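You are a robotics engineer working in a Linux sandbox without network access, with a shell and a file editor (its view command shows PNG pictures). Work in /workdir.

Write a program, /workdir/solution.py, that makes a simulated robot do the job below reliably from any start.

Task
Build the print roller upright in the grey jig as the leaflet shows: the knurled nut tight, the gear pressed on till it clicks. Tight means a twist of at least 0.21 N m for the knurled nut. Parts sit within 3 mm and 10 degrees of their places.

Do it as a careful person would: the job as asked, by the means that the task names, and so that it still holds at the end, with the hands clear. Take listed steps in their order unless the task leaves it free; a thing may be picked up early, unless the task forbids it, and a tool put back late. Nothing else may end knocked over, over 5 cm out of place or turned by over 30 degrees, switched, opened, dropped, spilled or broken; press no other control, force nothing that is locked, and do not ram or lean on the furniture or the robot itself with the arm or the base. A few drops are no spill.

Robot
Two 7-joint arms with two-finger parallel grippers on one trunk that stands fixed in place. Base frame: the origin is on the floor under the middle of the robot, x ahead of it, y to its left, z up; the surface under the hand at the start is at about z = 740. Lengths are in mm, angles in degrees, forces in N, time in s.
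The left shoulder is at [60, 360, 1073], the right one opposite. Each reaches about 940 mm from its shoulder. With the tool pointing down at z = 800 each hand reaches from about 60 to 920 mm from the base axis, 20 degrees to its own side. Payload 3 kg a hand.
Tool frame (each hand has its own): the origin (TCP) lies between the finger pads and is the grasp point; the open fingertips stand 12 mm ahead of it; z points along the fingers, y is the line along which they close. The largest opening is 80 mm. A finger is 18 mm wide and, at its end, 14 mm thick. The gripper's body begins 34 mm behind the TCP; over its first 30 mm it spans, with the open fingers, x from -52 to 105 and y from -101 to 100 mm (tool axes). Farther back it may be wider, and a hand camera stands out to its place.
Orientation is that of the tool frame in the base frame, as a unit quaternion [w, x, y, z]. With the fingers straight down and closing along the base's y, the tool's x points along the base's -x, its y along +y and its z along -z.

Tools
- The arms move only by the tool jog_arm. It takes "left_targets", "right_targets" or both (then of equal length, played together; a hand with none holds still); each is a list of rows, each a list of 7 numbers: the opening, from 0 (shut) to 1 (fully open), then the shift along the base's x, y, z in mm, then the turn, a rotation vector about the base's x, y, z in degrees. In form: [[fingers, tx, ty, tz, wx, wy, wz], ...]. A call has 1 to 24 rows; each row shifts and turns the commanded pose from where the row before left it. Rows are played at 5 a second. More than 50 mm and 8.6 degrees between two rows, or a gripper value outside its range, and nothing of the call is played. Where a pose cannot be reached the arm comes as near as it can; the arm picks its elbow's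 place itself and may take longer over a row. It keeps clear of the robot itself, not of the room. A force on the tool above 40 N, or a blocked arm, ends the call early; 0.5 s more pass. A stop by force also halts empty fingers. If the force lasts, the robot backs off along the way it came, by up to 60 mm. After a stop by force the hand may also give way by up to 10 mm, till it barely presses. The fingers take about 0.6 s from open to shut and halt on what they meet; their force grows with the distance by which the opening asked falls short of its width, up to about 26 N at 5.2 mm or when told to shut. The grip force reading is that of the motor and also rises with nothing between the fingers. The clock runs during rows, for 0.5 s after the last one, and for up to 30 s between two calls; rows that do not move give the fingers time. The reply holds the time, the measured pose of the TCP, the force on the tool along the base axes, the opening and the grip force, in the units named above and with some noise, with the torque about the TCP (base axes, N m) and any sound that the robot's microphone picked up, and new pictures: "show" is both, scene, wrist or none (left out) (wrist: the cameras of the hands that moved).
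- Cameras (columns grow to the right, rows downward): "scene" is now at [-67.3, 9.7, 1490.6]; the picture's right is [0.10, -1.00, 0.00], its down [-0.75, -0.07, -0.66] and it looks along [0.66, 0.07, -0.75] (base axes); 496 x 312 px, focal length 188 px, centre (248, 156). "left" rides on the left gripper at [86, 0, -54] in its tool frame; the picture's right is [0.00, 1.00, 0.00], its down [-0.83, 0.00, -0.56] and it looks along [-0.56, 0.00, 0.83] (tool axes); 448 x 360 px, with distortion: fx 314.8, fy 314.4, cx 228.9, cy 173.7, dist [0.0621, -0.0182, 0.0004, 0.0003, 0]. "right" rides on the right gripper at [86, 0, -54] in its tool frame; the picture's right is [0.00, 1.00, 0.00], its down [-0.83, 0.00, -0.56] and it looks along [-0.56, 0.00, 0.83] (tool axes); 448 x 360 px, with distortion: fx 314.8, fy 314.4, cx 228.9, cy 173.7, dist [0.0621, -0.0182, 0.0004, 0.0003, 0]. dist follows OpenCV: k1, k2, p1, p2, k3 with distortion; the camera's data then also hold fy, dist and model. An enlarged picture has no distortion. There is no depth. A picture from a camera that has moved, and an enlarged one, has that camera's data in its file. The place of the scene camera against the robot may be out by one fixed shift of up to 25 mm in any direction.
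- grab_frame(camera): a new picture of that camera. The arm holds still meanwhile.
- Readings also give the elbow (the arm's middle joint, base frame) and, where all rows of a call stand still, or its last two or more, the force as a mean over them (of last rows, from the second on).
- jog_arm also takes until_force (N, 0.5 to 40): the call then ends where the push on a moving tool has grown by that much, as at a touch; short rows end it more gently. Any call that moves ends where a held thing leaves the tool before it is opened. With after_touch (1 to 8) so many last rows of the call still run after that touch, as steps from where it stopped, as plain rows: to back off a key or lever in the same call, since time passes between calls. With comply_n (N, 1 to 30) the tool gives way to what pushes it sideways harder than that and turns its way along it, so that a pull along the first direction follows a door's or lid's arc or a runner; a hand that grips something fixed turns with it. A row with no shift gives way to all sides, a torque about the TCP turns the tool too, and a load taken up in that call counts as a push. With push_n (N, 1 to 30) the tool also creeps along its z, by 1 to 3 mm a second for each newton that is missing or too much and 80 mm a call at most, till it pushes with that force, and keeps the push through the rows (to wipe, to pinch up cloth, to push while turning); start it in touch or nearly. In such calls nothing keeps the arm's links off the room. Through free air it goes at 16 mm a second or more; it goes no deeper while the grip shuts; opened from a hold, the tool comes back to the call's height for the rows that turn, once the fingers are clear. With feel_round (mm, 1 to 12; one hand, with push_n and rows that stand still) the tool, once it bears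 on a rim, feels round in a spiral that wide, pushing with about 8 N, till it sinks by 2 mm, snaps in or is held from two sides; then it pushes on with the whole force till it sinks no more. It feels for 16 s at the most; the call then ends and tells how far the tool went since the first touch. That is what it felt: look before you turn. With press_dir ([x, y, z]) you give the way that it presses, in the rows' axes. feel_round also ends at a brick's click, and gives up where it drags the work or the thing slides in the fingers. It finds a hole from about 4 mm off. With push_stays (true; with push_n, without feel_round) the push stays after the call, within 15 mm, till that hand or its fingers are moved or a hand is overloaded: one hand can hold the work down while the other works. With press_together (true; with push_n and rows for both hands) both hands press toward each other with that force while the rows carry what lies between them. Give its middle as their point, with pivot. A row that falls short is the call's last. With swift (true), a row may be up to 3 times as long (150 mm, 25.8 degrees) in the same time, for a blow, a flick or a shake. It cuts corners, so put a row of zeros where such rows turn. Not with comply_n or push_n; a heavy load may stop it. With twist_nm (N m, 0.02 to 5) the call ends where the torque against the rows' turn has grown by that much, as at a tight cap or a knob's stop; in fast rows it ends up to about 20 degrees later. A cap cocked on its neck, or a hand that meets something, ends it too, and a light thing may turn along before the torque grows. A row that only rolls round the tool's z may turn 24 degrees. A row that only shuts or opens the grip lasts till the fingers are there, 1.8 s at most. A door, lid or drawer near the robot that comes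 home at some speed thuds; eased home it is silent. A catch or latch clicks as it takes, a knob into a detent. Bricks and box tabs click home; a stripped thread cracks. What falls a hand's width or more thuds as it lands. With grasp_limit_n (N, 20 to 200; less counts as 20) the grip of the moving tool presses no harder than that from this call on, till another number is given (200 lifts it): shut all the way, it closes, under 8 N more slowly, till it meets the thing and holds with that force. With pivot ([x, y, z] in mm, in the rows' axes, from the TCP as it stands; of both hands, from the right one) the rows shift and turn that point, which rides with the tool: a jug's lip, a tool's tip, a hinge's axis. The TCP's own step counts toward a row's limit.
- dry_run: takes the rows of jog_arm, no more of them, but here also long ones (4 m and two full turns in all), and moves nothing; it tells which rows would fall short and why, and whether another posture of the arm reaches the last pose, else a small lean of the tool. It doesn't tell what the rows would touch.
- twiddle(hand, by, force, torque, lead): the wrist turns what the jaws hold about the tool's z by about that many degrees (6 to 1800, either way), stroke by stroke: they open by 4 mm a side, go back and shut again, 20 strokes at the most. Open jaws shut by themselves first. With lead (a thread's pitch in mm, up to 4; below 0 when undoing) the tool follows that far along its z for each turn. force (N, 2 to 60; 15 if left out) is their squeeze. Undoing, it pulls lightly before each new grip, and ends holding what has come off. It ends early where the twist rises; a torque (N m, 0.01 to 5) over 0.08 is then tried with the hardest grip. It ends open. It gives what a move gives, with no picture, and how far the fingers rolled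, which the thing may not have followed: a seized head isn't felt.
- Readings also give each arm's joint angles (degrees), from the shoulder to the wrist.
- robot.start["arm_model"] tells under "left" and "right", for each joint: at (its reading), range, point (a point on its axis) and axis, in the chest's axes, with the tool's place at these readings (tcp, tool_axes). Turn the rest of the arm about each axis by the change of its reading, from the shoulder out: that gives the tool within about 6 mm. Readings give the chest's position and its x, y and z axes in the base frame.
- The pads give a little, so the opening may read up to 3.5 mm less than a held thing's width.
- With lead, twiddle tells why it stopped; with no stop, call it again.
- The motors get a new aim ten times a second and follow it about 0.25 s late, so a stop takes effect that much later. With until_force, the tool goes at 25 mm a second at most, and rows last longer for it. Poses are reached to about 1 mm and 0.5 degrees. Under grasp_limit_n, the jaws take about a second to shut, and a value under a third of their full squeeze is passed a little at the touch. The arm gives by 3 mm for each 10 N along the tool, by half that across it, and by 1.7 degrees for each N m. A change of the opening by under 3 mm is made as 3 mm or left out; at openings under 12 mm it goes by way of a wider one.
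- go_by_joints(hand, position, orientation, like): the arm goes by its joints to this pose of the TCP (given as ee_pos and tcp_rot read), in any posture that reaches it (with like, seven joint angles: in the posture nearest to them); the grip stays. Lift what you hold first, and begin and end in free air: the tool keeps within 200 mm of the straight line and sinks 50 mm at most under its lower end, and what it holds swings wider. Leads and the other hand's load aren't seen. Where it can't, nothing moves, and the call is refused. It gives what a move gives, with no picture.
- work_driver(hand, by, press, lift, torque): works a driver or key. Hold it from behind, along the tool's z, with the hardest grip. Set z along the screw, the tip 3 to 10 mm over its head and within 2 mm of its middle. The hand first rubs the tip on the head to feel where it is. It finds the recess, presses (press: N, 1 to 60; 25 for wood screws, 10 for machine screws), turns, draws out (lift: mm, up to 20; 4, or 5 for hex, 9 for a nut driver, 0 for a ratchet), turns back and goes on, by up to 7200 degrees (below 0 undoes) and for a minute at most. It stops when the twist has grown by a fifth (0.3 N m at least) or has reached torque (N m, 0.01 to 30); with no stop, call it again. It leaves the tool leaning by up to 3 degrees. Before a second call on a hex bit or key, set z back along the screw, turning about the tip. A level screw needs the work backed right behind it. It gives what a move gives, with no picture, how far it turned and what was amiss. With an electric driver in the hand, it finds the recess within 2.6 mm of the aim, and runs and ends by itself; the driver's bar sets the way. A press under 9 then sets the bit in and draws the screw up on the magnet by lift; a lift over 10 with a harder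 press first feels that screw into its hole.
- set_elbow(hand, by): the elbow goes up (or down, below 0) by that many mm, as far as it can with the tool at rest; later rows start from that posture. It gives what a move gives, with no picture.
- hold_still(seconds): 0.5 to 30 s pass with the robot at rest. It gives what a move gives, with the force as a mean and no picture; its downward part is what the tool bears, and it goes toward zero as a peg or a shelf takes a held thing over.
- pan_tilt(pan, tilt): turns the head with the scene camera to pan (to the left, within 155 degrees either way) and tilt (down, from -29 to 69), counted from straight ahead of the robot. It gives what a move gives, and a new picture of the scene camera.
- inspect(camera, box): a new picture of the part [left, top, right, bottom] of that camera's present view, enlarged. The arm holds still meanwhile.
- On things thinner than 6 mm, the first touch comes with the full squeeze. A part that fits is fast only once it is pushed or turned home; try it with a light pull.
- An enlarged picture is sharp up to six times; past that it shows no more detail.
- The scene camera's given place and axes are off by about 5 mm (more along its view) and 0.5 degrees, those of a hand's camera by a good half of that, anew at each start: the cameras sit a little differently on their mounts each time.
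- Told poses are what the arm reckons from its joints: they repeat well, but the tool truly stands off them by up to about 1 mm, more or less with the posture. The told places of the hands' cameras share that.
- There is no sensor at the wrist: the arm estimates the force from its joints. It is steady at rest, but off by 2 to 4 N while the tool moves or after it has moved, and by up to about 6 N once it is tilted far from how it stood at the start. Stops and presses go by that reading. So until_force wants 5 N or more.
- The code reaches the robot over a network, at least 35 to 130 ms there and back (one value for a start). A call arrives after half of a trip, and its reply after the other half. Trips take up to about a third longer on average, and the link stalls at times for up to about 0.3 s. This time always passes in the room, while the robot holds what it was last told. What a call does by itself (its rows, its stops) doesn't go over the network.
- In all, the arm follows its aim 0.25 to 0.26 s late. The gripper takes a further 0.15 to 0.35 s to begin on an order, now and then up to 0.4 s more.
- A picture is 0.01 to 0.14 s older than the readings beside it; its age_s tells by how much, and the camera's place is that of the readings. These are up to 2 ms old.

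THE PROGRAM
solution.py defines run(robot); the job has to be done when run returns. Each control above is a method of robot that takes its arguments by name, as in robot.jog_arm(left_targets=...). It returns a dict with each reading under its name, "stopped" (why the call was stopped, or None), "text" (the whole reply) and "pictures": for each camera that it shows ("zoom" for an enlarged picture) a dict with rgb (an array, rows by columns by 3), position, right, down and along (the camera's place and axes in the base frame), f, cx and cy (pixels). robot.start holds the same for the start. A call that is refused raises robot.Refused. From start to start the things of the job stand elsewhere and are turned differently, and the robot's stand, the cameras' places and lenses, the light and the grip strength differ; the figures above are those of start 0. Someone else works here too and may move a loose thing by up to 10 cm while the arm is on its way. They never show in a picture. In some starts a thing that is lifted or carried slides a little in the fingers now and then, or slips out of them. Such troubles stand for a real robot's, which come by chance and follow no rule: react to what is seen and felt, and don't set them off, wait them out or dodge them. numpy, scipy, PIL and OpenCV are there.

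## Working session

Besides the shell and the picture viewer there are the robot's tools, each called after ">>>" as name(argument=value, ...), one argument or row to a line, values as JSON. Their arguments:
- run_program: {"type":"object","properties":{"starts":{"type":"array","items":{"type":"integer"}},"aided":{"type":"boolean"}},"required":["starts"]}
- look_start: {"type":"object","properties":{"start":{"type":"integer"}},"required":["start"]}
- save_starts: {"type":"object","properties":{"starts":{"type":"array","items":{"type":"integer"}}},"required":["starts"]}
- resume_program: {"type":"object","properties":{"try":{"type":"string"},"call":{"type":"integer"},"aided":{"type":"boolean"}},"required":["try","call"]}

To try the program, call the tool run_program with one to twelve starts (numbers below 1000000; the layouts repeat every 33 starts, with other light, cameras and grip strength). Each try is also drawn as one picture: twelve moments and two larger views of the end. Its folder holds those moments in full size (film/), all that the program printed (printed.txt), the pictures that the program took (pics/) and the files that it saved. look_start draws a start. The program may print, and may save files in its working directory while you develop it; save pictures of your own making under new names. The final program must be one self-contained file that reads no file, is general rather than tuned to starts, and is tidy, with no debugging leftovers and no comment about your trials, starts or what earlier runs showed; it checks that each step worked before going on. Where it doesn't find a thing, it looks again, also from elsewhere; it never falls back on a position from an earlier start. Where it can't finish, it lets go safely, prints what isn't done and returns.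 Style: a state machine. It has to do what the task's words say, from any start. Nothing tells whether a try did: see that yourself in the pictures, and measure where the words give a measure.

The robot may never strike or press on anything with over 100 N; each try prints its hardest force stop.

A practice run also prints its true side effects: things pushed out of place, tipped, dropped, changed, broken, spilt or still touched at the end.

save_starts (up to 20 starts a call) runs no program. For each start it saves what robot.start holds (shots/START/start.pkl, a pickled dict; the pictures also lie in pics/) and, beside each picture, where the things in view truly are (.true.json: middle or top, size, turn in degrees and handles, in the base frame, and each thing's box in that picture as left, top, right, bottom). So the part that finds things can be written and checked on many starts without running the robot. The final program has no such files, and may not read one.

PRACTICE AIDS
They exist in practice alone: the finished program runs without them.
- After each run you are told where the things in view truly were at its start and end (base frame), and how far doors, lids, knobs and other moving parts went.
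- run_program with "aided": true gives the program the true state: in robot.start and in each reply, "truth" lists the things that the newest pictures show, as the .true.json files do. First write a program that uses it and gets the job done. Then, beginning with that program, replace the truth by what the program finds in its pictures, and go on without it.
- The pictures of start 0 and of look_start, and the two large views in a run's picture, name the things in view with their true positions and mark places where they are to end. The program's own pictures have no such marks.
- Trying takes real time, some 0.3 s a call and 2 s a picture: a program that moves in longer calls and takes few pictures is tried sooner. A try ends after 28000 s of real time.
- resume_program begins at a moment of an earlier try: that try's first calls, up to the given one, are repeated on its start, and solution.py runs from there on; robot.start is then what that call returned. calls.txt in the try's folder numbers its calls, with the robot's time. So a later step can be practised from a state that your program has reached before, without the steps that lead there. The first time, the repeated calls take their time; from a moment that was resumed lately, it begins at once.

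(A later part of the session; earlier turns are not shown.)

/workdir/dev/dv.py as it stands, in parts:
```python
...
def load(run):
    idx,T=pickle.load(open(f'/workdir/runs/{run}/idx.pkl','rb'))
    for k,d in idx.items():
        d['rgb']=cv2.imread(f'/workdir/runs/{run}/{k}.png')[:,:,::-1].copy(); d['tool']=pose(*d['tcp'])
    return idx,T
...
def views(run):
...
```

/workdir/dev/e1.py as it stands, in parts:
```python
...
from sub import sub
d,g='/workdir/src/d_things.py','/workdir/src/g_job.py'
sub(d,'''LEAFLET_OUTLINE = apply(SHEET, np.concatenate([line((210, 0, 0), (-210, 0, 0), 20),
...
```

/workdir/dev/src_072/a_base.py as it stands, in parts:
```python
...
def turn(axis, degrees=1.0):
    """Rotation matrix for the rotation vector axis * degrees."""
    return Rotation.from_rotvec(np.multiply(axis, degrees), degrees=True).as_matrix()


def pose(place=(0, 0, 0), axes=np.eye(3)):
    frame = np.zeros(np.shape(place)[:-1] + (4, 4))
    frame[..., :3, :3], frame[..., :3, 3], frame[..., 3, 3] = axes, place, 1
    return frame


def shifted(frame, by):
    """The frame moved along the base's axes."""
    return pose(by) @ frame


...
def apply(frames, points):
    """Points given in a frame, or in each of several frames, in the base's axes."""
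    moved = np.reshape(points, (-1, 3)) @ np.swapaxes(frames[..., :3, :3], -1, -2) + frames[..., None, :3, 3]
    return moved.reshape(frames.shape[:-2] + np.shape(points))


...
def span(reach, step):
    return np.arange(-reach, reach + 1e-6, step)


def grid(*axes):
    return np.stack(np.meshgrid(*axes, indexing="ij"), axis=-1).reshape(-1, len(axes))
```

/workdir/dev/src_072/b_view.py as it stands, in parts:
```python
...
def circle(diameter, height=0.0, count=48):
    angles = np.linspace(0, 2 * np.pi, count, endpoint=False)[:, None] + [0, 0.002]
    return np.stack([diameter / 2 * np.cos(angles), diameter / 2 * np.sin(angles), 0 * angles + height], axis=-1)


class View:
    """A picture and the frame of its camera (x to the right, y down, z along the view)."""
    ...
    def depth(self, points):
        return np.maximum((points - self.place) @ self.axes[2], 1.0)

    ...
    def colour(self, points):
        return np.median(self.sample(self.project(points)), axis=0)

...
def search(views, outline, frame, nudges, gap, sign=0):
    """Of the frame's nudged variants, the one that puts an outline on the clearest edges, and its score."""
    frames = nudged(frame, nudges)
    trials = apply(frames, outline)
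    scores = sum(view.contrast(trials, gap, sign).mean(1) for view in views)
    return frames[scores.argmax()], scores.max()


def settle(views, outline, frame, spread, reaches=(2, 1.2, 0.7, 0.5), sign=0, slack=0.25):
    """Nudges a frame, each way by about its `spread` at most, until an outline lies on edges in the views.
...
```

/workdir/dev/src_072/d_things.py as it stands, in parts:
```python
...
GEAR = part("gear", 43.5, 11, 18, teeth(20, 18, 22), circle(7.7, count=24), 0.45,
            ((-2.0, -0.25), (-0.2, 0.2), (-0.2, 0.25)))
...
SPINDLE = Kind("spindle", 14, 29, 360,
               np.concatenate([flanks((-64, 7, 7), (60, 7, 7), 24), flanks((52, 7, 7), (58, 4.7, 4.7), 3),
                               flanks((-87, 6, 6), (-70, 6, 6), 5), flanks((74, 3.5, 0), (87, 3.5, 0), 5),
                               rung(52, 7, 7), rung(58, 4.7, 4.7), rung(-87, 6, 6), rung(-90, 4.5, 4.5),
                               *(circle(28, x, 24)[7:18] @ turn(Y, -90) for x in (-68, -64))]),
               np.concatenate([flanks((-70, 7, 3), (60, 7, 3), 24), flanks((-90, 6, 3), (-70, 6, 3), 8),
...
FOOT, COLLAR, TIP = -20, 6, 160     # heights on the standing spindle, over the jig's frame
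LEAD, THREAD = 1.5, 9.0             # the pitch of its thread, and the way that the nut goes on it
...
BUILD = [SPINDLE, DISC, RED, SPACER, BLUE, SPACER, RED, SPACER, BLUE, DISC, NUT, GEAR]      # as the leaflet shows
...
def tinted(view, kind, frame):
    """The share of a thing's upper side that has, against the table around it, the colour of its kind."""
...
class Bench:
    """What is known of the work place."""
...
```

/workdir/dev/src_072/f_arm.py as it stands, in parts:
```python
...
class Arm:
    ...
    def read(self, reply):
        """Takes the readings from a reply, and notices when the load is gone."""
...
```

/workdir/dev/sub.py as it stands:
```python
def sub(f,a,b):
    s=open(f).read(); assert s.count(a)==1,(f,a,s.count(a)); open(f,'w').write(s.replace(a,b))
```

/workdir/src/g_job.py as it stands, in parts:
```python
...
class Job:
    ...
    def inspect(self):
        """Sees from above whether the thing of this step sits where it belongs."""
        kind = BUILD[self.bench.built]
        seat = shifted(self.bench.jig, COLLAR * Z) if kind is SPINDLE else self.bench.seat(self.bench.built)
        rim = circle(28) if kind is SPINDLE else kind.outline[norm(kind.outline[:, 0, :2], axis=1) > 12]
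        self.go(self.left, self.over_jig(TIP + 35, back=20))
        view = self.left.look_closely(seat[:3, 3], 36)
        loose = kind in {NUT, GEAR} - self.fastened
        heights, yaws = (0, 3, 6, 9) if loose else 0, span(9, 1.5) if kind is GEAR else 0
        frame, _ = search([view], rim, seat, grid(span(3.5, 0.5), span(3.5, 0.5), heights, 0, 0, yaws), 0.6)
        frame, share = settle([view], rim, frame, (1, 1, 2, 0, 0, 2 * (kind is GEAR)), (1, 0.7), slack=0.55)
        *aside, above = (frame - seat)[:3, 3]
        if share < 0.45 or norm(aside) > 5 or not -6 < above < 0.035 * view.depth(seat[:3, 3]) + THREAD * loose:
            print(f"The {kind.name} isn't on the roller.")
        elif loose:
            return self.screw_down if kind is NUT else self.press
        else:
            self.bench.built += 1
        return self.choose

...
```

View /workdir/dev/m0.png

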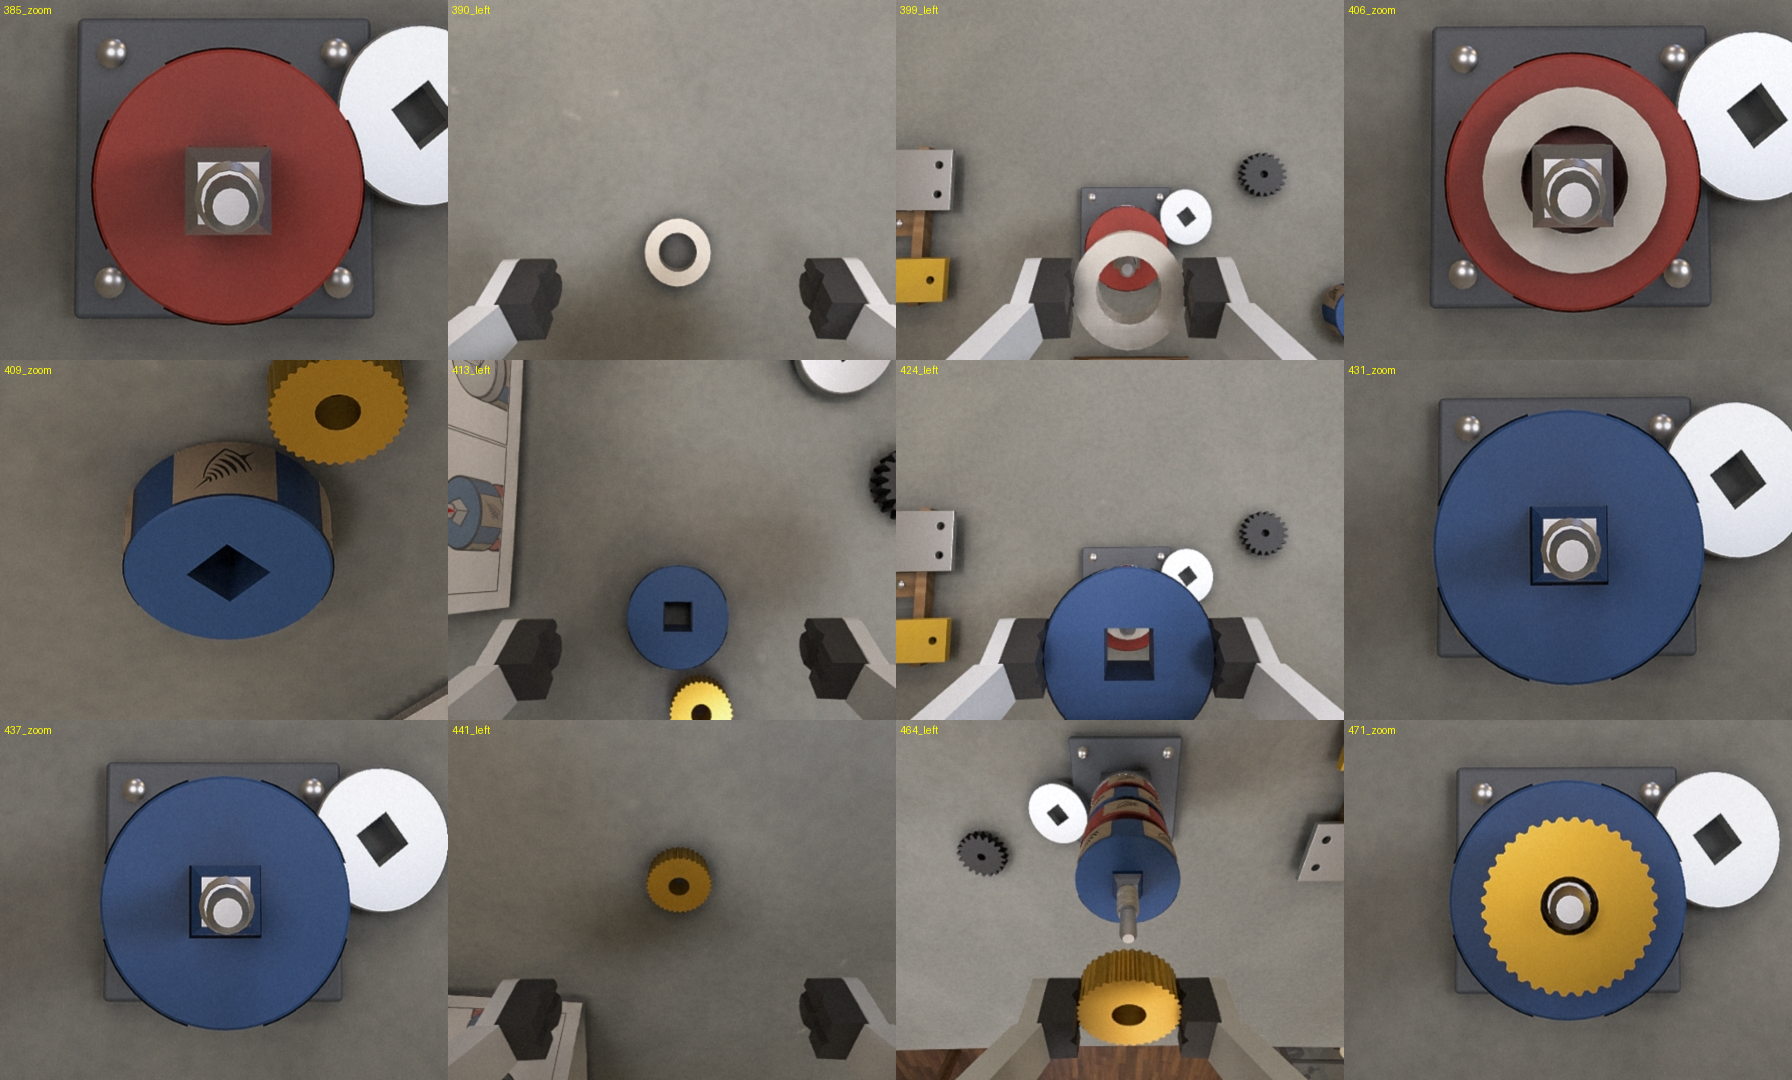

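```bash
cd /workdir && cp -r src dev/src_074 && cat src/e_body.py; cat dev/off.py; cat dev/wrap.py; nproc
```

```text
# ---------------------------------------------------------------- the shape and the kinematics of an arm

def lean(toward, degrees):
    """Tool axes with the camera on the side `toward`, and the fingers leaning that way from straight down."""
    return turn(Z, toward) @ turn(Y, -degrees) @ turn(X, 180)


def shell(low, high, padding):
    """Points (x, y, z, padding) all over the surface of a box."""
    points = grid(*(np.linspace(a, b, 2 + int((b - a) / 14)) for a, b in zip(low, high)), padding)
    return points[((points[:, :3] == low) | (points[:, :3] == high)).any(1)]


@cache
def hand_points(opening):
    finger = np.concatenate([shell((-9, opening / 2, -10), (9, opening / 2 + 15, 12), 2),
                             shell((-10, opening / 2 + 8, -34), (10, opening / 2 + 26, -22), 2)])
    return np.concatenate([finger, finger * [1, -1, 1, 1],
                           shell((-18, -101, -95), (18, 101, -34), 5),      # body
                           shell((-52, -18, -82), (-28, 18, -48), 5),       # box on its back
                           shell((30, -16, -90), (110, 16, -54), 5),        # camera
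                           grid(0, (-75, 75), -125, 30),                    # fittings behind the body
                           grid(0, 0, (-105, -140, -175, -210, -245), 55)])  # wrist


def beyond(first, second):
    """The distance from a corner's inside, given those beyond each of its two faces."""
    return np.hypot(first.clip(0), second.clip(0)) + np.maximum(first, second).clip(max=0)


def gaps(solids, points):
    """How far each point (x, y, z, padding) is from the nearest solid, up to 30 mm; below 0 inside one."""
    flat = points.reshape(-1, 4)
    nearest = np.full(len(flat), 30.0)
    for frame, half, rounding in solids:
        near = np.flatnonzero(flat[:, 2] - flat[:, 3] < frame[2, 3] + half_height(frame, half, rounding) + 30)
        x, y, z = (abs(apply(inv(frame), flat[near, :3])) - half).T
        nearest[near] = np.minimum(nearest[near], beyond(beyond(x, y) - rounding, z) - flat[near, 3])
    return nearest.reshape(points.shape[:-1])


def padded(frames, points):
    """Points (x, y, z, padding) of each of several frames, in the base's axes."""
    moved = apply(frames, points[:, :3])
    return np.concatenate([moved, np.broadcast_to(points[:, 3:], moved.shape[:-1] + (1,))], axis=-1)


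def reached(postures):
    return ~np.isnan(postures[..., 0])


class Chain:
    """The joints of an arm. Its methods take many postures at once."""

    SEEDS = np.array([(0, 10, 0, 110, forearm, 60, wrist)
                      for forearm, wrist in ((0, -160), (0, -50), (0, 60), (-130, 0), (130, -90))], float)

    def __init__(self, model, chest):
        self.at = np.array(model["at"])
        self.low, self.high = np.array(model["range"]).T + [[4], [-4]]
        self.points = apply(chest, np.array(model["point"]))
        self.axes = unit(np.array(model["axis"])) @ chest[:3, :3].T
        self.tool = chest @ pose(model["tcp"], Rotation.from_matrix(np.transpose(model["tool_axes"])).as_matrix())

    def forward(self, postures):
        """The tool's frames, and a point on each joint's axis and its direction."""
        frames, points, axes = pose(np.zeros((len(postures), 3))), [], []
        for point, axis, angles in zip(self.points, self.axes, (postures - self.at).T):
            points.append(apply(frames, point))
            axes.append(frames[:, :3, :3] @ axis)
            spin = turn(axis, angles[:, None])
            frames = frames @ pose(point - spin @ point, spin)
        return frames @ self.tool, np.stack(points, axis=1), np.stack(axes, axis=1)

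    def solve(self, goals, postures, high_elbow=True):
        """Postures that reach the goals, found from the given ones; nan where there is none."""
        weights = np.array([1, 1, 1, 5, 5, 5])
        for zeal in np.r_[np.ones(30), np.linspace(1, 0, 10), np.zeros(10)] if high_elbow else np.zeros(20):
            tools, points, axes = self.forward(postures)
            misses = step_between(tools, goals) * weights
            rates = np.concatenate([np.radians(np.cross(axes, tools[:, None, :3, 3] - points)), axes], -1) * weights
            rates *= ((postures > self.low) & (postures < self.high))[..., None]
            wish = 0.5 * (postures.clip(self.low + 25, self.high - 25) - postures)
            wish[:, :3] += 2 * np.radians(np.cross(axes, points[:, 3:4] - points))[:, :3, 2]
            rest = misses - np.einsum("nj,njk->nk", zeal * wish, rates)
            damped = np.swapaxes(rates, 1, 2) @ rates + 0.02 * np.eye(6)
            change = zeal * wish + (rates @ np.linalg.solve(damped, rest[..., None]))[..., 0]
            change *= 20 / np.maximum(abs(change).max(1, keepdims=True), 20)
            postures = (postures + change).clip(self.low, self.high)
        return np.where(norm(misses, axis=1, keepdims=True) < 0.3, postures, np.nan)

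    def postures(self, goals):
        """For each goal the least twisted posture that reaches it; nan where there is none."""
        found = self.solve(np.repeat(goals, len(self.SEEDS), axis=0), np.tile(self.SEEDS, (len(goals), 1)))
        found = found.reshape(len(goals), len(self.SEEDS), 7)
        twist = np.nan_to_num(abs(found[..., [0, 2, 4]]).sum(-1), nan=np.inf)
        return found[np.arange(len(goals)), twist.argmin(1)]

    def links(self, postures):
        """Balls (x, y, z, radius) around the elbow and the forearm, which bulges on its inner side."""
        _, points, axes = self.forward(postures)
        elbow, wrist, outward = points[:, 3], points[:, 4], axes * np.sign(self.points[0, 1])
        centres = [elbow + share * (wrist - elbow) + side * outward[:, joint]
                   for share, joint, outer in ((0, 3, 55), (0.3, 3, 55), (0.6, 5, 20), (0.8, 5, 15), (1, 5, 15))
                   for side in (-55, outer)]
        return np.insert(np.stack(centres, axis=1), 3, 70.0, axis=-1)
# offline planner check on all layouts with a fake robot
from dv import *
NM={'bearer':DISC,'red print':RED,'blue print':BLUE,'white sp':SPACER,'knurled':NUT,'black dr':GEAR,'square sp':SPINDLE}
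def layout(s):
    th={}
    for c in ['scene','left','right']:
        for t in json.load(open(f'/workdir/shots/{s}/pics/000_{c}.true.json'))['things']: th[(t['name'],tuple(t['centre']))]=t
    return list(th.values())
class R: 
    class Refused(Exception): pass
def setup(s):
    r=R(); r.start=pickle.load(open(f'/workdir/shots/{s}/start.pkl','rb')); j=Job(r); b=j.bench
    for t in layout(s):
        c=np.array(t['centre'])
        for n,k in NM.items():
            if t['name'].startswith(n): b.things.append(Thing(k,pose((*c[:2],TABLE+k.height),turn(Z,t['yaw']))))
        if t['name']=='leaflet': b.leaflet=nudged(pose(c,turn(Z,t['yaw'])),(0,-95,-133,0,0,0))
    b.cradle=b.of_kind(SPINDLE)[0].frame; b.jig=shifted(b.cradle,(2,-135,1))
    if b.leaflet is None: b.leaflet=shifted(b.cradle,(0,45,-29))
    for a in(j.left,j.right): a.tool=a.rest; a.posture=a.chain.postures(a.rest[None])[0]
    j.arm=j.left
    return j
def travel(self,goal,solids):
    G[:]=[self,goal,solids]; t0=time.time(); r=self.route(goal,solids); self.posture=r[-1]; self.tool=goal; LOG.append((len(r),time.time()-t0))
Arm.travel=travel; LOG=[]; G=[]
if __name__=='__main__':
  for s in map(int,sys.argv[1:]) if sys.argv[1:] else range(33):
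    j=setup(s); b=j.bench; out=[]; t0=time.time(); LOG.clear()
    try:
        sides=(90,-90,0); tools = np.array([b.jig @ pose(45 * Z, lean(toward, SLANT)) @ pose(-30 * Z) for toward in sides])
        b.toward = sides[np.argmax(j.left.rate(tools, OPEN, b.solids(), lift=130) - [0, 0.3, 3])]; out.append(f'side{b.toward}')
        for h in(110,30,110): j.go(j.left,j.over_jig(h))
        while b.built<12 and len(out)<30:
            p=next((p for p in j.plans() if p.mark>-np.inf),None)
            if p is None: raise Trouble(f'no plan {BUILD[b.built].name} {[t.place for t in b.of_kind(BUILD[b.built])]}')
            a=p.arm; k=p.thing.kind; j.go(a,shifted(p.tool,Z*HOVER)); q=a.chain.solve(p.tool[None],a.posture[None])[0]
            room=gaps(b.solids([p.thing]),padded(p.tool,hand_points(p.opening))).min()
            if p.purpose=='slide':
                th=p.thing; pull=best_pull(th,p.tool,p.opening,b.solids([th])); out.append(f'{b.built}:SLIDE {k.name[:3]}{th.place[:2]} o{p.opening} az{heading(p.tool[:,0]):.0f} m{p.mark:.0f} j4={q[3]:.0f} {pull}'); th.frame=shifted(th.frame,pull); continue
            b.things.remove(p.thing); f=inv(p.tool)@squared(p.thing,p.tool).frame; a.load=Thing(k,nudged(f,(0,0,0,-np.degrees(np.arcsin(f[1,2])),0,0))); assert abs(a.load.frame[1,2])<0.1,a.load.frame
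            d=f"[az{heading(p.tool[:,0]):.0f} l{np.degrees(np.arcsin(p.tool[2,0])):.0f} r{np.degrees(np.arcsin(-p.tool[2,1])):.0f} gap{room:.0f} j4={q[3]:.0f} m{p.mark:.0f}]"
            if p.purpose=='mount':
                seat=b.seat(b.built); free=20 if k is SPINDLE else 930+k.height-seat[2,3]
                j.go(a,shifted(seat,Z*(free+25))@inv(a.load.frame)); a.load=None; b.built+=1
                if k is SPINDLE:
                    out.append(f'spindle m{p.mark:.0f}'); a.tool=a.tool@pose((20,0,-50)); a.posture=a.chain.solve(a.tool[None],a.posture[None])[0]
                elif room<3 or q[3]<45: out.append('!'+k.name[:3]+d)
                j.go(a,j.over_jig(TIP+35,20))
            else:
                t=j.free_place(); j.go(a,shifted(t,Z*HOVER)); b.things.append(Thing(k,t@a.load.frame)); a.load=None
                out.append(f"{b.built}:{a.side[0]}-{k.name[:3]}{p.thing.place[:2].astype(int)}"+d)
        j.withdraw()
    except Trouble as e: out.append(f'FAIL@{b.built} {e} {G[0].tool[:3,3]} {G[0].posture} -> {G[1][:3,3]} {G[1][:3,0]} {G[1][:3,2]}'); pickle.dump((G[0].posture,G[0].tool,G[1],G[2]),open(f'/tmp/fail{s}.pkl','wb'))
    print(s,f'{time.time()-t0:.0f}s',f'{max([0]+[l[1] for l in LOG]):.1f}',' '.join(out),flush=True)


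# ======== development logging
import time as _t
np.set_printoptions(precision=1, suppress=True, linewidth=200)
_NM={'bearer':DISC,'red print':RED,'blue print':BLUE,'white sp':SPACER,'knurled':NUT,'black dr':GEAR,'square sp':SPINDLE}
class _Rob:
    def __init__(s,r): s.r=r; s.start=r.start; s.Refused=r.Refused; s.n=0; s.t=0; s.truth=[]; s.log=open('log.txt','w'); s.pics={}
    def __getattr__(s,name):
        f=getattr(s.r,name)
        def g(**k):
            try: r=f(**k)
            except s.Refused as e: s.say('!! refused',name,e,{a:np.round(b,2) for a,b in k.items() if a in('position','like')}); raise
            s.n+=1; s.t=r.get('time_s',s.t)
            if r.get('truth') and r.get('pictures'): s.truth=r['truth']
            ex={a:b for a,b in r.items() if b and (a in('stopped','heard','fingers rolled','strokes') or 'reach' in a or 'short' in a)}
            if ex: ex={a:str(b).replace('the force on the tool changed by as much as was asked','touch').split('; the commanded')[0] for a,b in ex.items()}
            if ex: s.say('   ',name,{a:b for a,b in k.items() if 'targets' not in a and a not in('like','orientation','position')},ex,r.get('left_ee_pos'),r.get('left_contact_force'),r.get('left_wrist_torque'))
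            return r
        return g
    def say(s,*a): print(f'{s.n} {s.t:.0f}s',*a,file=s.log,flush=True)
def _true(rob,kind,place):
    ts=[t for t in rob.truth if any(t['name'].startswith(n) and k is kind for n,k in _NM.items())]
    if ts:
        t=min(ts,key=lambda t:norm(t['centre']-place)); return f"true {t['centre']} yaw {wrap(t['yaw'],90)} tilt {t['tilt']}"
    return ''
def _fr(f): return f"{f[:3,3]} az{heading(f[:,0]):.1f} up{f[:3,2]*57.3}"
def _patch(cls,name,after):
    f=getattr(cls,name)
    def g(self,*a,**k):
        t0=_t.process_time()
        try: r=f(self,*a,**k)
        except Trouble as e: self.robot.say('!!',name,e); raise
        after(self,r,a,_t.process_time()-t0); return r
    g.__name__=name; setattr(cls,name,g)
_patch(Arm,'route',lambda s,r,a,t: setattr(s,'_r',r))
_patch(Arm,'travel',lambda s,r,a,t: s.robot.say('    travel',s.side,len(s._r),s.tool[:3,3],s.posture.astype(int),(s.posture-s._r[-1]).astype(int),f'{t:.1f}'))
_patch(Arm,'feel',lambda s,r,a,t: s.robot.say('    feel',f'{r:.1f}',s.tool[:3,3]))
_patch(Arm,'grip',lambda s,r,a,t: s.robot.say('    grip',s.width,s.load.frame[:3,3]))
_patch(Job,'measure_load',lambda s,r,a,t: s.robot.say('  load',r,_last[-1][1],s.arm.load.frame[:3,3],_fr(s.arm.tool@s.arm.load.frame),_true(s.robot,s.arm.load.kind,s.arm.tool[:3,3])))
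_patch(Job,'measure_spindle',lambda s,r,a,t: s.robot.say('  spindle',r,[l[1] for l in _last[-2:]],(_last[-2][0]-s.bench.jig)[:3,3],s.arm.load.frame[:3,3],_fr(s.arm.tool@s.arm.load.frame),_true(s.robot,s.arm.load.kind,s.arm.tool[:3,3])))
_patch(Job,'choose',lambda s,r,a,t: s.robot.say('choose',s.bench.built,r.__name__,s.plan and (s.plan.thing.kind.name,s.plan.arm.side,s.plan.purpose,round(float(s.plan.mark),1),_fr(s.plan.tool)),len(s.bench.things),f'{t:.1f}'))
_patch(Job,'approach',lambda s,r,a,t: s.robot.say('  approach',r.__name__,_shares[-1],_fr(s.plan.thing.frame),_true(s.robot,s.plan.thing.kind,s.plan.thing.place)))
_patch(Job,'survey',lambda s,r,a,t: s.robot.say('survey',_fr(s.bench.jig),_fr(s.bench.leaflet),[(t.kind.name[:3],t.place[:2].astype(int).tolist()) for t in s.bench.things],f'{t:.1f}'))
_patch(Job,'locate_socket',lambda s,r,a,t: s.robot.say('socket',_fr(s.bench.jig),_last[-1][1],s.left.mount[:3,3]))
_patch(Job,'inspect',lambda s,r,a,t: s.robot.say('  inspect',s.bench.built,_fr(_last[-1][0]),_last[-1][1]))
_shares=[0]; _measure=measure
def measure(v,k,f):
    import sys
    r=_measure(v,k,f)
    if sys._getframe(1).f_code.co_name=='measure_again': _shares[:]=[round(float(r[1]),2)]
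    return r
_mf=measure_fallen
def measure_fallen(v,k,f):
    import sys
    r=_mf(v,k,f); who=sys._getframe(1).f_code.co_name
    if who!='measure_again' or _shares[-1]<0.8: _R[0].say('   fallen',who,k.name,f'{r[1]:.2f} flat {_shares[-1]}',_fr(r[0]),*([f'fern {fern_match(v,r[0]):.2f} {fern_match(v,r[0]@FLIP):.2f}'] if who=='read_print' else []),_true(_R[0],k,r[0][:3,3]))
    return r
_last=[]; _settle=settle
def settle(*a,**k):
    f,s=_settle(*a,**k); _last[:]=_last[-3:]+[(f,round(float(s),2))]; return f,s
_V=View.__init__; _views=[]; _pics=[]
def _vi(self,picture,camera,**k):
    _V(self,picture,camera,**k)
    if not k and not any(picture is p for p in _pics):
        _pics.append(picture); _views.append((_R[0].n,dict(picture,rgb=cv2.imencode('.png',np.asarray(picture['rgb']))[1]),camera,_R[0].truth))
View.__init__=_vi; _R=[]
def run(robot):
    import pickle
    r=_Rob(robot); _R[:]=[r]
    try: Job(r).run()
    finally: pickle.dump(_views,open('views.pkl','wb'))
2
```

```bash
cd /workdir && cat dev/x_drop.py | head -80; cat dev/sm.py; cat runs/074_start658/pics/437_zoom.json; ls runs | tail -70 | tr '\n' ' '
```

```text
def run(robot):
    import pickle
    r=_Rob(robot); _R[:]=[r]
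    try:
        j=Job(r); j.prepare(); j.survey(); b=j.bench; L=j.left
        rng=np.random.default_rng(int(b.jig[0,3]*1000))
        parts=[t for t in b.things if t.kind in PARTS]; rng.shuffle(parts)
        spots=[apply(b.jig,p) for p in ((-49,rng.uniform(-30,30),-35),(rng.uniform(-30,30),-rng.uniform(25,50),-20))]+[apply(b.cradle,(-60,-25,5))]
        done=[]; n=0
        for t in parts:
            t=min(b.of_kind(t.kind),key=lambda o:norm(o.place-t.place),default=None)
            if t is None or any(norm((t.place-d)[:2])<70 for d in done): continue
            try:
                edge=n%3==0
                tools=np.array([over(t,a,-32 if edge else 15,lift=0.5) for a in range(0,360,15)])
                j.plan=j.choice(t,L,tools,0,opening_for(t.kind),'set aside',b.solids([t]))
                if j.plan.mark<-8: continue
                if j.approach()!=j.pick: continue
                j.pick()
                if edge:
                    L.load.frame=nudged(L.load.frame,(0,0,0,180,0,0)); j.set_aside(); done.append(b.things[-1].place)
                else:
                    if spots and rng.random()<0.7: s=spots.pop(0)
                    else:
                        o=min((o for o in b.things if o.kind in PARTS and o.tilt<5 and all(norm((o.place-d)[:2])>80 for d in done)),key=lambda o:norm(o.place[:2]-(520,120)))
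                        s=o.place+turn(Z,rng.uniform(0,360))@X*(o.kind.width/2+0.2*t.kind.width)+Z*o.kind.height
                    tools=np.array([pose(s+Z*35,lean(a,sl)) for a in range(0,360,15) for sl in (0,15)])
                    m=L.rate(tools,opening_for(t.kind),b.solids())
                    if m.max()<-20: j.set_aside(); continue
                    j.go(L,shifted(tools[m.argmax()],Z*HOVER)); L.feel(tools[m.argmax()]); L.set_fingers(opening_for(t.kind)); L.rise(L.tool[2,3]+HOVER); L.set_fingers(OPEN)
                    b.things.append(Thing(t.kind,pose(s+5*Z))); done.append(s)
                n+=1
                if n==7: break
            except (Trouble,r.Refused) as e: r.say(e); L.load=None; L.rise(850); L.set_fingers(OPEN)
        try:
            j.plan=j.to_mount(b.of_kind(SPINDLE)[0])
            if j.plan.mark>-40 and j.approach()==j.pick:
                j.pick(); p=apply(b.jig,(rng.uniform(-150,0),rng.uniform(-30,100),130))
                tools=np.array([pose(p,lean(a,sl)) for a in range(-60,60,10) for sl in (10,40,60)])
                m=L.rate(tools,30,b.solids(),lift=0)+rng.uniform(0,3,len(tools))
                j.go(L,tools[m.argmax()]); L.set_fingers(OPEN); L.rise(1000)
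        except (Trouble,r.Refused) as e: r.say(e); L.load=None; L.rise(850); L.set_fingers(OPEN)
        r.say('DATA'); odd={}
        for st in j.STATIONS:
            if j.look_down_at(st):
                v=View(L.picture,L.camera(),fingers_hide=True)
                for t in list(r.truth):
                    c=np.array(t['centre'])
                    if any(t['name'].startswith(n) for n in list(_NM)) and (5<t['tilt']<175 or t['foot_top_z'][0]>743) and v.shows(c+grid((-40,40),(-40,40),0)).all() and odd.setdefault(tuple(c//8),[c,0])[1]<2:
                        odd[tuple(c//8)][1]+=1; L.look_closely(c,110 if 'spindle' in t['name'] else 50)
        for c,_ in odd.values():
            tools=np.array([pose(c+Z*78,lean(a,sl)) for a in range(0,360,30) for sl in (-35,0,28,55)])
            m=L.rate(tools,OPEN,b.solids(),lift=0)+rng.uniform(0,3,len(tools))
            try: j.go(L,tools[m.argmax()]); L.look()
            except (Trouble,r.Refused) as e: r.say(e)
    finally: pickle.dump(_views,open('views.pkl','wb'))
# short summary of runs: sm.py 037
import sys,glob,re,collections
for d in sorted(sum((glob.glob(f'/workdir/runs/{a}_start*') for a in sys.argv[1:]),[]),key=lambda d:int(d.split('start')[1])):
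    L=open(d+'/log.txt').read().splitlines()
    ap=[float(m.group(1)) for l in L if (m:=re.search(r'approach (?:pick|slide) ([\d.]+)',l))]
    ld=[float(m.group(1)) for l in L if (m:=re.search(r'load \w+ ([\d.]+)',l))]
    ins=[(l.split()[3],l.split()[-1]) for l in L if ' inspect ' in l and '!!' not in l and float(l.split()[-1])<0.85]
    sp=[m.group(1) for l in L if (m:=re.search(r'spindle \w+ (\[.*?\])',l))]
    print(d.split('/')[-1],L[-1].split()[:2],'ap',sorted(ap)[:2],'ld',sorted(ld)[:2],'sp',*sp,'ins',' '.join(':'.join(i) for i in ins),'touch',sum('touch' in l for l in L),'rechoose',sum('approach choose' in l for l in L),'tw',sum('twiddle' in l for l in L),sum('twist_nm' in l for l in L),'heard',[m.group(1) for l in L if (m:=re.search(r"'heard': '(.*?)'",l))])
    for l in L:
        if '!!' in l: print('     ',l[:170])
{"position": [763.9, 123.6, 1061.3], "right": [-1.0, -0.0049, 0.0006], "down": [-0.0048, 0.995, -0.1002], "along": [-0.0001, -0.1002, -0.995], "f": 828.7, "cx": 219.7, "cy": 51.8, "age_s": 0.019}059_start201 059_start202 059_start203 059_start205 059_start206 059_start207 059_start208 059_start209 059_start217 066_start200 066_start217 066_start322 066_start323 066_start377 066_start390 067_start540 067_start541 067_start542 067_start543 067_start544 067_start545 067_start546 067_start547 067_start548 067_start549 067_start550 067_start551 068_start540 069_start552 069_start553 069_start554 069_start555 069_start556 069_start557 069_start558 069_start559 069_start560 069_start561 069_start562 069_start563 070_start554 071_start554 071_start567 071_start580 071_start587 072_start597 072_start598 072_start599 072_start600 072_start601 072_start602 072_start603 072_start604 072_start605 072_start617 072_start620 072_start622 073_start600 074_start627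 074_start630 074_start633 074_start636 074_start640 074_start644 074_start646 074_start649 074_start653 074_start655 074_start658 074_start666 
```

```bash
cd /workdir/dev && cat dv.py && cat > ins1.py <<'E'
from dv import *
import glob,re,collections
data=[]
for d in sorted(glob.glob('/workdir/runs/0[5-7]*_start*')):
    if not os.path.exists(d+'/views.pkl') or not os.path.exists(d+'/log.txt'): continue
    L=open(d+'/log.txt').read().splitlines()
    m=[re.search(r'socket \[ *([-\d.]+) +([-\d.]+) +([-\d.]+) *\] az([-\d.]+)',l) for l in L]; m=[x for x in m if x]
    if not m: continue
    x,y,z,a=map(float,m[-1].groups()); jig=pose((x,y,z),turn(Z,a))
    V={n:(p,c) for n,p,c,_ in pickle.load(open(d+'/views.pkl','rb'))}
    prev=0
    for l in L:
        w=l.split()
        if len(w)>3 and w[2]=='inspect' and w[3].isdigit():
            n,b=int(w[0]),int(w[3])
            if n in V: data.append((d.split('/')[-1],n,prev,b,jig,*V[n]))
            prev=b
pickle.dump(data,open('/tmp/ins.pkl','wb')); print(len(data),collections.Counter((d[2],d[3]) for d in data))
E
sed -i '1a import os' ins1.py; python ins1.py
```

```text
import glob,pickle,json,sys,os,time
for f in sorted(glob.glob('/workdir/src/*.py')): exec(compile(open(f).read(),f,'exec'),globals())
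np.set_printoptions(precision=2,suppress=True,linewidth=200)
def load(run):
    idx,T=pickle.load(open(f'/workdir/runs/{run}/idx.pkl','rb'))
    for k,d in idx.items():
        d['rgb']=cv2.imread(f'/workdir/runs/{run}/{k}.png')[:,:,::-1].copy(); d['tool']=pose(*d['tcp'])
    return idx,T
def draw(v,M,k=1,col=(0,255,0),im=None):
    if im is None: im=cv2.resize(v.image[:,:,::-1].astype(np.uint8),None,fx=k,fy=k,interpolation=cv2.INTER_CUBIC)
    for u in v.project(M[:,0]):
        if np.abs(u).max()<5000: cv2.circle(im,tuple(int(round(((a+.5)*k-.5)*16)) for a in u),16,col,-1,cv2.LINE_AA,4)
    return im
def tile(ims,c,out='/workdir/dev/a.png'):
    H=max(i.shape[0] for i in ims);W=max(i.shape[1] for i in ims)
    ims=[np.pad(i,((0,H-i.shape[0]),(0,W-i.shape[1]),(0,0))) for i in ims]
    while len(ims)%c: ims.append(ims[0]*0)
    cv2.imwrite(out,np.vstack([np.hstack(ims[i:i+c]) for i in range(0,len(ims),c)]))
def q2m(q): return Rotation.from_quat([q[1],q[2],q[3],q[0]]).as_matrix()
R15=['014_start0','014_start19']+[f'015_start{s}' for s in (1,2,4,5,6,8,11,13,16,25,27,31)]
R25=[f'025_start{s}' for s in (33,36,40,42,43,45)]
def views(run):
    V=pickle.load(open(f'/workdir/runs/{run}/views.pkl','rb')); out=[]
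    if 'rgb' in V[0][1]:
        for n,p,cam,truth in V:
            p=dict(p,rgb=cv2.imdecode(p['rgb'],1)); v=View(p,cam); v.n=n; v.truth=truth; v.pic=p; out.append(v)
        return out
    fs=[f for f in sorted(glob.glob(f'/workdir/runs/{run}/pics/*.png')) if not os.path.basename(f).startswith('000')]
    if len(V)>len(fs): V=[v for v,w in zip(V,V[1:]+[None]) if not (w and w[1].get('dist') is None and v[1].get('dist') is not None)]
    assert len(fs)==len(V),(len(fs),len(V))
    for f,(n,p,cam,truth) in zip(fs,V):
        p=dict(p,rgb=cv2.imread(f)[:,:,::-1].copy()); v=View(p,cam); v.n=n; v.truth=truth; v.pic=p; v.file=f; out.append(v)
    return out
532 Counter({(0, 1): 40, (1, 2): 38, (2, 3): 38, (3, 4): 38, (4, 5): 38, (5, 6): 38, (6, 7): 38, (7, 8): 38, (8, 9): 38, (9, 10): 38, (10, 10): 38, (10, 11): 38, (11, 11): 37, (11, 12): 37})
```

```bash
cd /workdir/dev && cat > ins2.py <<'E'
from dv import *
import collections
D=pickle.load(open('/tmp/ins.pkl','rb'))
def geo(view,b,step,loose):
    kind=BUILD[step]
    seat = shifted(b.jig, COLLAR * Z) if kind is SPINDLE else b.seat(step)
    rim = circle(28) if kind is SPINDLE else kind.outline[norm(kind.outline[:, 0, :2], axis=1) > 12]
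    heights, yaws = (0, 3, 6, 9) if loose else 0, span(9, 1.5) if kind is GEAR else 0
    frame, _ = search([view], rim, seat, grid(span(3.5, 0.5), span(3.5, 0.5), heights, 0, 0, yaws), 0.6)
    frame, share = settle([view], rim, frame, (1, 1, 2, 0, 0, 2 * (kind is GEAR)), (1, 0.7), slack=0.55)
    *aside, above = (frame - seat)[:3, 3]
    ok=not(share < 0.45 or norm(aside) > 5 or not -6 < above < 0.035 * view.depth(seat[:3, 3]) + THREAD * loose)
    r,g,bl=np.log(view.colour(apply(frame,circle(0.75*kind.width,kind.height)[:,0]))+5)
    return ok,share,norm(aside),above,(r+g+bl)/3,r-g,bl-g,tinted(view,kind,frame)
P=collections.defaultdict(list);N=collections.defaultdict(list)
for run,n,prev,built,jig,p,cam in D:
    v=View(dict(p,rgb=cv2.imdecode(p['rgb'],1)),cam); b=Bench(); b.jig=jig
    P[(prev,built)].append(geo(v,b,prev,prev==built))
    if built>prev and built<12: N[built].append(geo(v,b,built,built>=10))
for nm,T in(('pos',P),('neg',N)):
  for k,a in T.items():
    a=np.array(a,float); print(nm,k,BUILD[k[0] if nm=='pos' else k].name[:6],'ok',a[:,0].mean().round(2),'min',a[:,1:].min(0),'max',a[:,1:].max(0))
E
python ins2.py
```

```text
pos (0, 1) spindl ok 1.0 min [ 0.69  0.09 -0.78  4.62 -0.08 -0.12  1.  ] max [0.92 2.58 2.29 5.2  0.08 0.05 1.  ]
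pos (1, 2) bearer ok 1.0 min [ 1.    0.22 -1.4   4.78 -0.06 -0.08  0.98] max [1.   2.14 5.26 5.51 0.04 0.05 1.  ]
pos (2, 3) red ri ok 1.0 min [ 1.    0.08  0.66  4.16  0.65 -0.17  0.81] max [ 1.    2.17  2.65  4.76  0.89 -0.04  1.  ]
pos (3, 4) white  ok 1.0 min [ 0.88  0.21 -1.68  4.79 -0.05 -0.14  0.83] max [ 1.    2.03  0.89  5.39  0.08 -0.01  1.  ]
pos (4, 5) blue r ok 1.0 min [ 1.    0.02  0.04  4.07 -0.39  0.28  1.  ] max [ 1.    1.48  2.48  4.8  -0.22  0.43  1.  ]
pos (5, 6) white  ok 1.0 min [ 1.    0.14 -1.66  4.8  -0.05 -0.15  0.83] max [ 1.    1.48  0.6   5.39  0.08 -0.01  1.  ]
pos (6, 7) red ri ok 1.0 min [ 1.    0.1   0.22  4.16  0.62 -0.19  1.  ] max [ 1.    1.49  2.4   4.8   0.81 -0.04  1.  ]
pos (7, 8) white  ok 1.0 min [ 1.    0.09 -1.92  4.85 -0.05 -0.14  0.92] max [ 1.    1.81  0.58  5.46  0.08 -0.    1.  ]
pos (8, 9) blue r ok 1.0 min [ 1.    0.1  -0.34  4.17 -0.4   0.26  1.  ] max [ 1.    1.53  1.53  4.86 -0.21  0.43  1.  ]
pos (9, 10) bearer ok 1.0 min [ 0.92  0.12 -1.9   4.94 -0.06 -0.08  1.  ] max [1.   1.52 1.08 5.42 0.04 0.05 1.  ]
pos (10, 10) knurle ok 1.0 min [ 0.67  0.17  4.23  4.45  0.06 -1.14  0.77] max [ 1.    1.07 10.24  5.22  0.3  -0.87  1.  ]
pos (10, 11) knurle ok 1.0 min [ 0.88  0.08 -1.76  4.52  0.11 -1.14  0.98] max [ 1.    1.4   1.11  5.18  0.3  -0.92  1.  ]
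pos (11, 11) gear ok 1.0 min [ 0.96  0.05  0.33  3.83 -0.06 -0.08  0.94] max [1.   1.1  2.62 4.5  0.05 0.07 1.  ]
pos (11, 12) gear ok 1.0 min [ 0.96  0.12 -0.84  3.83 -0.07 -0.08  0.98] max [1.   1.37 1.32 4.49 0.07 0.07 1.  ]
neg 1 bearer ok 0.05 min [ 0.15  2.06 -2.66  4.14 -0.11 -0.03  0.9 ] max [0.54 5.27 1.38 4.81 0.02 0.11 1.  ]
neg 2 red ri ok 0.32 min [  0.42   0.11 -10.99   4.78  -0.06  -0.08   0.  ] max [1.   2.57 0.23 5.51 0.04 0.05 0.  ]
neg 3 white  ok 0.08 min [ 0.15  1.95 -1.53  4.16  0.56 -0.16  0.15] max [ 0.5   5.44  1.59  4.78  0.79 -0.03  0.4 ]
neg 4 blue r ok 0.13 min [ 0.25  1.07 -1.66  3.98  0.59 -0.18  0.  ] max [ 0.58  4.48  3.28  4.71  0.83 -0.05  0.  ]
neg 5 white  ok 0.0 min [ 0.02  3.38 -1.77  4.02 -0.38  0.19  0.  ] max [ 0.44  5.71  5.48  4.81 -0.19  0.41  0.29]
neg 6 red ri ok 0.89 min [ 0.4   1.14 -0.96  4.   -0.34  0.13  0.  ] max [ 0.65  4.11  1.75  4.8  -0.18  0.38  0.  ]
neg 7 white  ok 0.0 min [ 0.    3.33 -2.04  4.04  0.59 -0.17  0.  ] max [ 0.46  5.6   5.04  4.73  0.79 -0.04  0.08]
neg 8 blue r ok 0.82 min [ 0.44  1.54 -2.44  4.09  0.37 -0.15  0.  ] max [ 0.79  5.24  1.57  4.77  0.7  -0.01  0.  ]
neg 9 bearer ok 1.0 min [ 0.58  2.39 -1.57  4.19 -0.39  0.28  0.  ] max [ 0.83  3.98  1.28  4.87 -0.21  0.42  0.  ]
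neg 10 knurle ok 0.05 min [ 0.    4.35 -1.21  4.89 -0.06 -0.07  0.  ] max [ 0.54  6.03 10.74  5.35  0.04  0.06  0.  ]
neg 11 gear ok 0.82 min [ 0.4   1.19 -1.92  4.94 -0.06 -0.09  0.  ] max [0.69 3.33 1.61 5.45 0.05 0.05 0.  ]
```

```bash
cd /workdir && python - <<'E'
import sys; sys.path.insert(0,'dev')
from sub import sub
sub('src/g_job.py', """        if share < 0.45 or norm(aside) > 5 or not -6 < above < 0.035 * view.depth(seat[:3, 3]) + THREAD * loose:
""", """        seen = share > 0.88 * kind.proof and tinted(view, kind, frame) > 0.55
        if not (seen and norm(aside) < 4 and -6 < above < 0.035 * view.depth(seat[:3, 3]) + THREAD * loose):
""")
E
cd dev; python - <<'E'
import glob,re,os,numpy as np
n=0
for d in sorted(glob.glob('/workdir/runs/0[3-7]*_start*')):
    if not os.path.exists(d+'/log.txt'): continue
    L=open(d+'/log.txt').read().splitlines()
    m=[x for x in (re.search(r'socket \[ *([-\d.]+) +([-\d.]+) +([-\d.]+) *\] az([-\d.]+)',l) for l in L) if x]
    if not m: continue
    n+=1
    J=np.array(list(map(float,m[-1].groups()[:3])))
    for i,l in enumerate(L):
        s=re.search(r'!! (\w+) the (.*) slipped',l)
        if s and not re.search('slipped',L[i-1]):
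            for k in range(i,min(i+200,len(L))):
                c=re.search(r"choose (\d+) \w+ \('"+s.group(2)+r"', '(\w+)', '([\w ]+)', ([-\d.]+), '\[ *([-\d.]+) +([-\d.]+) +([-\d.]+)",L[k])
                if c and 'seek' not in L[k]:
                    print(d.split('/')[-1],s.group(1),s.group(2),c.group(1),c.group(3),c.group(4),(np.array(list(map(float,c.groups()[4:])))-J).round()); break
print(n)
E
```

```text
037_start0 travel gear 11 mount -0.2 [-101. -102.  -16.]
038_start12 travel red ring 0 set aside -8.9 [ 11. -60. -16.]
038_start12 feel blue ring 4 mount -0.1 [-340. -183.  -14.]
038_start5 travel gear 11 mount -0.1 [-113. -130.  -16.]
038_start9 feel white spacer 0 set aside -6.2 [104. -33. -16.]
038_start9 travel blue ring 8 set aside -6.3 [  56. -130.  -15.]
038_start9 travel blue ring 8 mount -3.5 [  16. -150.  -14.]
038_start9 travel gear 11 mount -1.0 [-96. -16. -16.]
039_start17 travel gear 11 mount -0.1 [-54. -88. -16.]
039_start21 travel bearer disc 1 mount -1.1 [-226.   59.  -14.]
039_start21 travel bearer disc 9 mount -6.0 [-90. -28. -14.]
045_start44 travel gear 11 mount -0.5 [-110.   19.  -14.]
045_start49 travel white spacer 3 mount 0.0 [-222.  -94.  -13.]
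045_start49 travel red ring 0 set aside -6.2 [ 80. -76. -14.]
045_start49 travel red ring 6 mount -0.7 [-204. -162.  -13.]
046_start44 feel knurled nut 10 mount -2.4 [-318.   64.  -14.]
046_start44 travel bearer disc 9 mount -0.6 [-132.  -93.  -13.]
051_start66 travel blue ring 0 set aside -6.3 [ 77. -37. -14.]
051_start66 travel red ring 6 mount -1.6 [-94. -14. -13.]
051_start66 travel red ring 6 mount -0.1 [ -99. -143.  -13.]
051_start66 travel white spacer 7 set aside -6.1 [-43.  89. -14.]
051_start66 travel gear 11 mount -0.1 [-155. -122.  -14.]
051_start72 travel white spacer 7 mount 0.0 [-230.  178.  -13.]
057_start85 travel bearer disc 1 mount -0.6 [-189.   52.  -13.]
059_start205 travel bearer disc 0 set aside -6.1 [  4.  64. -14.]
066_start200 feel gear 11 mount -4.6 [-289.   85.  -14.]
066_start217 travel knurled nut 10 mount -0.2 [ -68. -118.  -14.]
067_start543 travel bearer disc 9 mount -2.7 [-135.  -99.  -13.]
067_start543 travel gear 11 mount -0.1 [-278.   24.  -14.]
067_start545 feel blue ring 4 mount -0.4 [-107. -170.  -13.]
071_start554 travel bearer disc 1 mount -2.1 [-62. -93. -13.]
86
```

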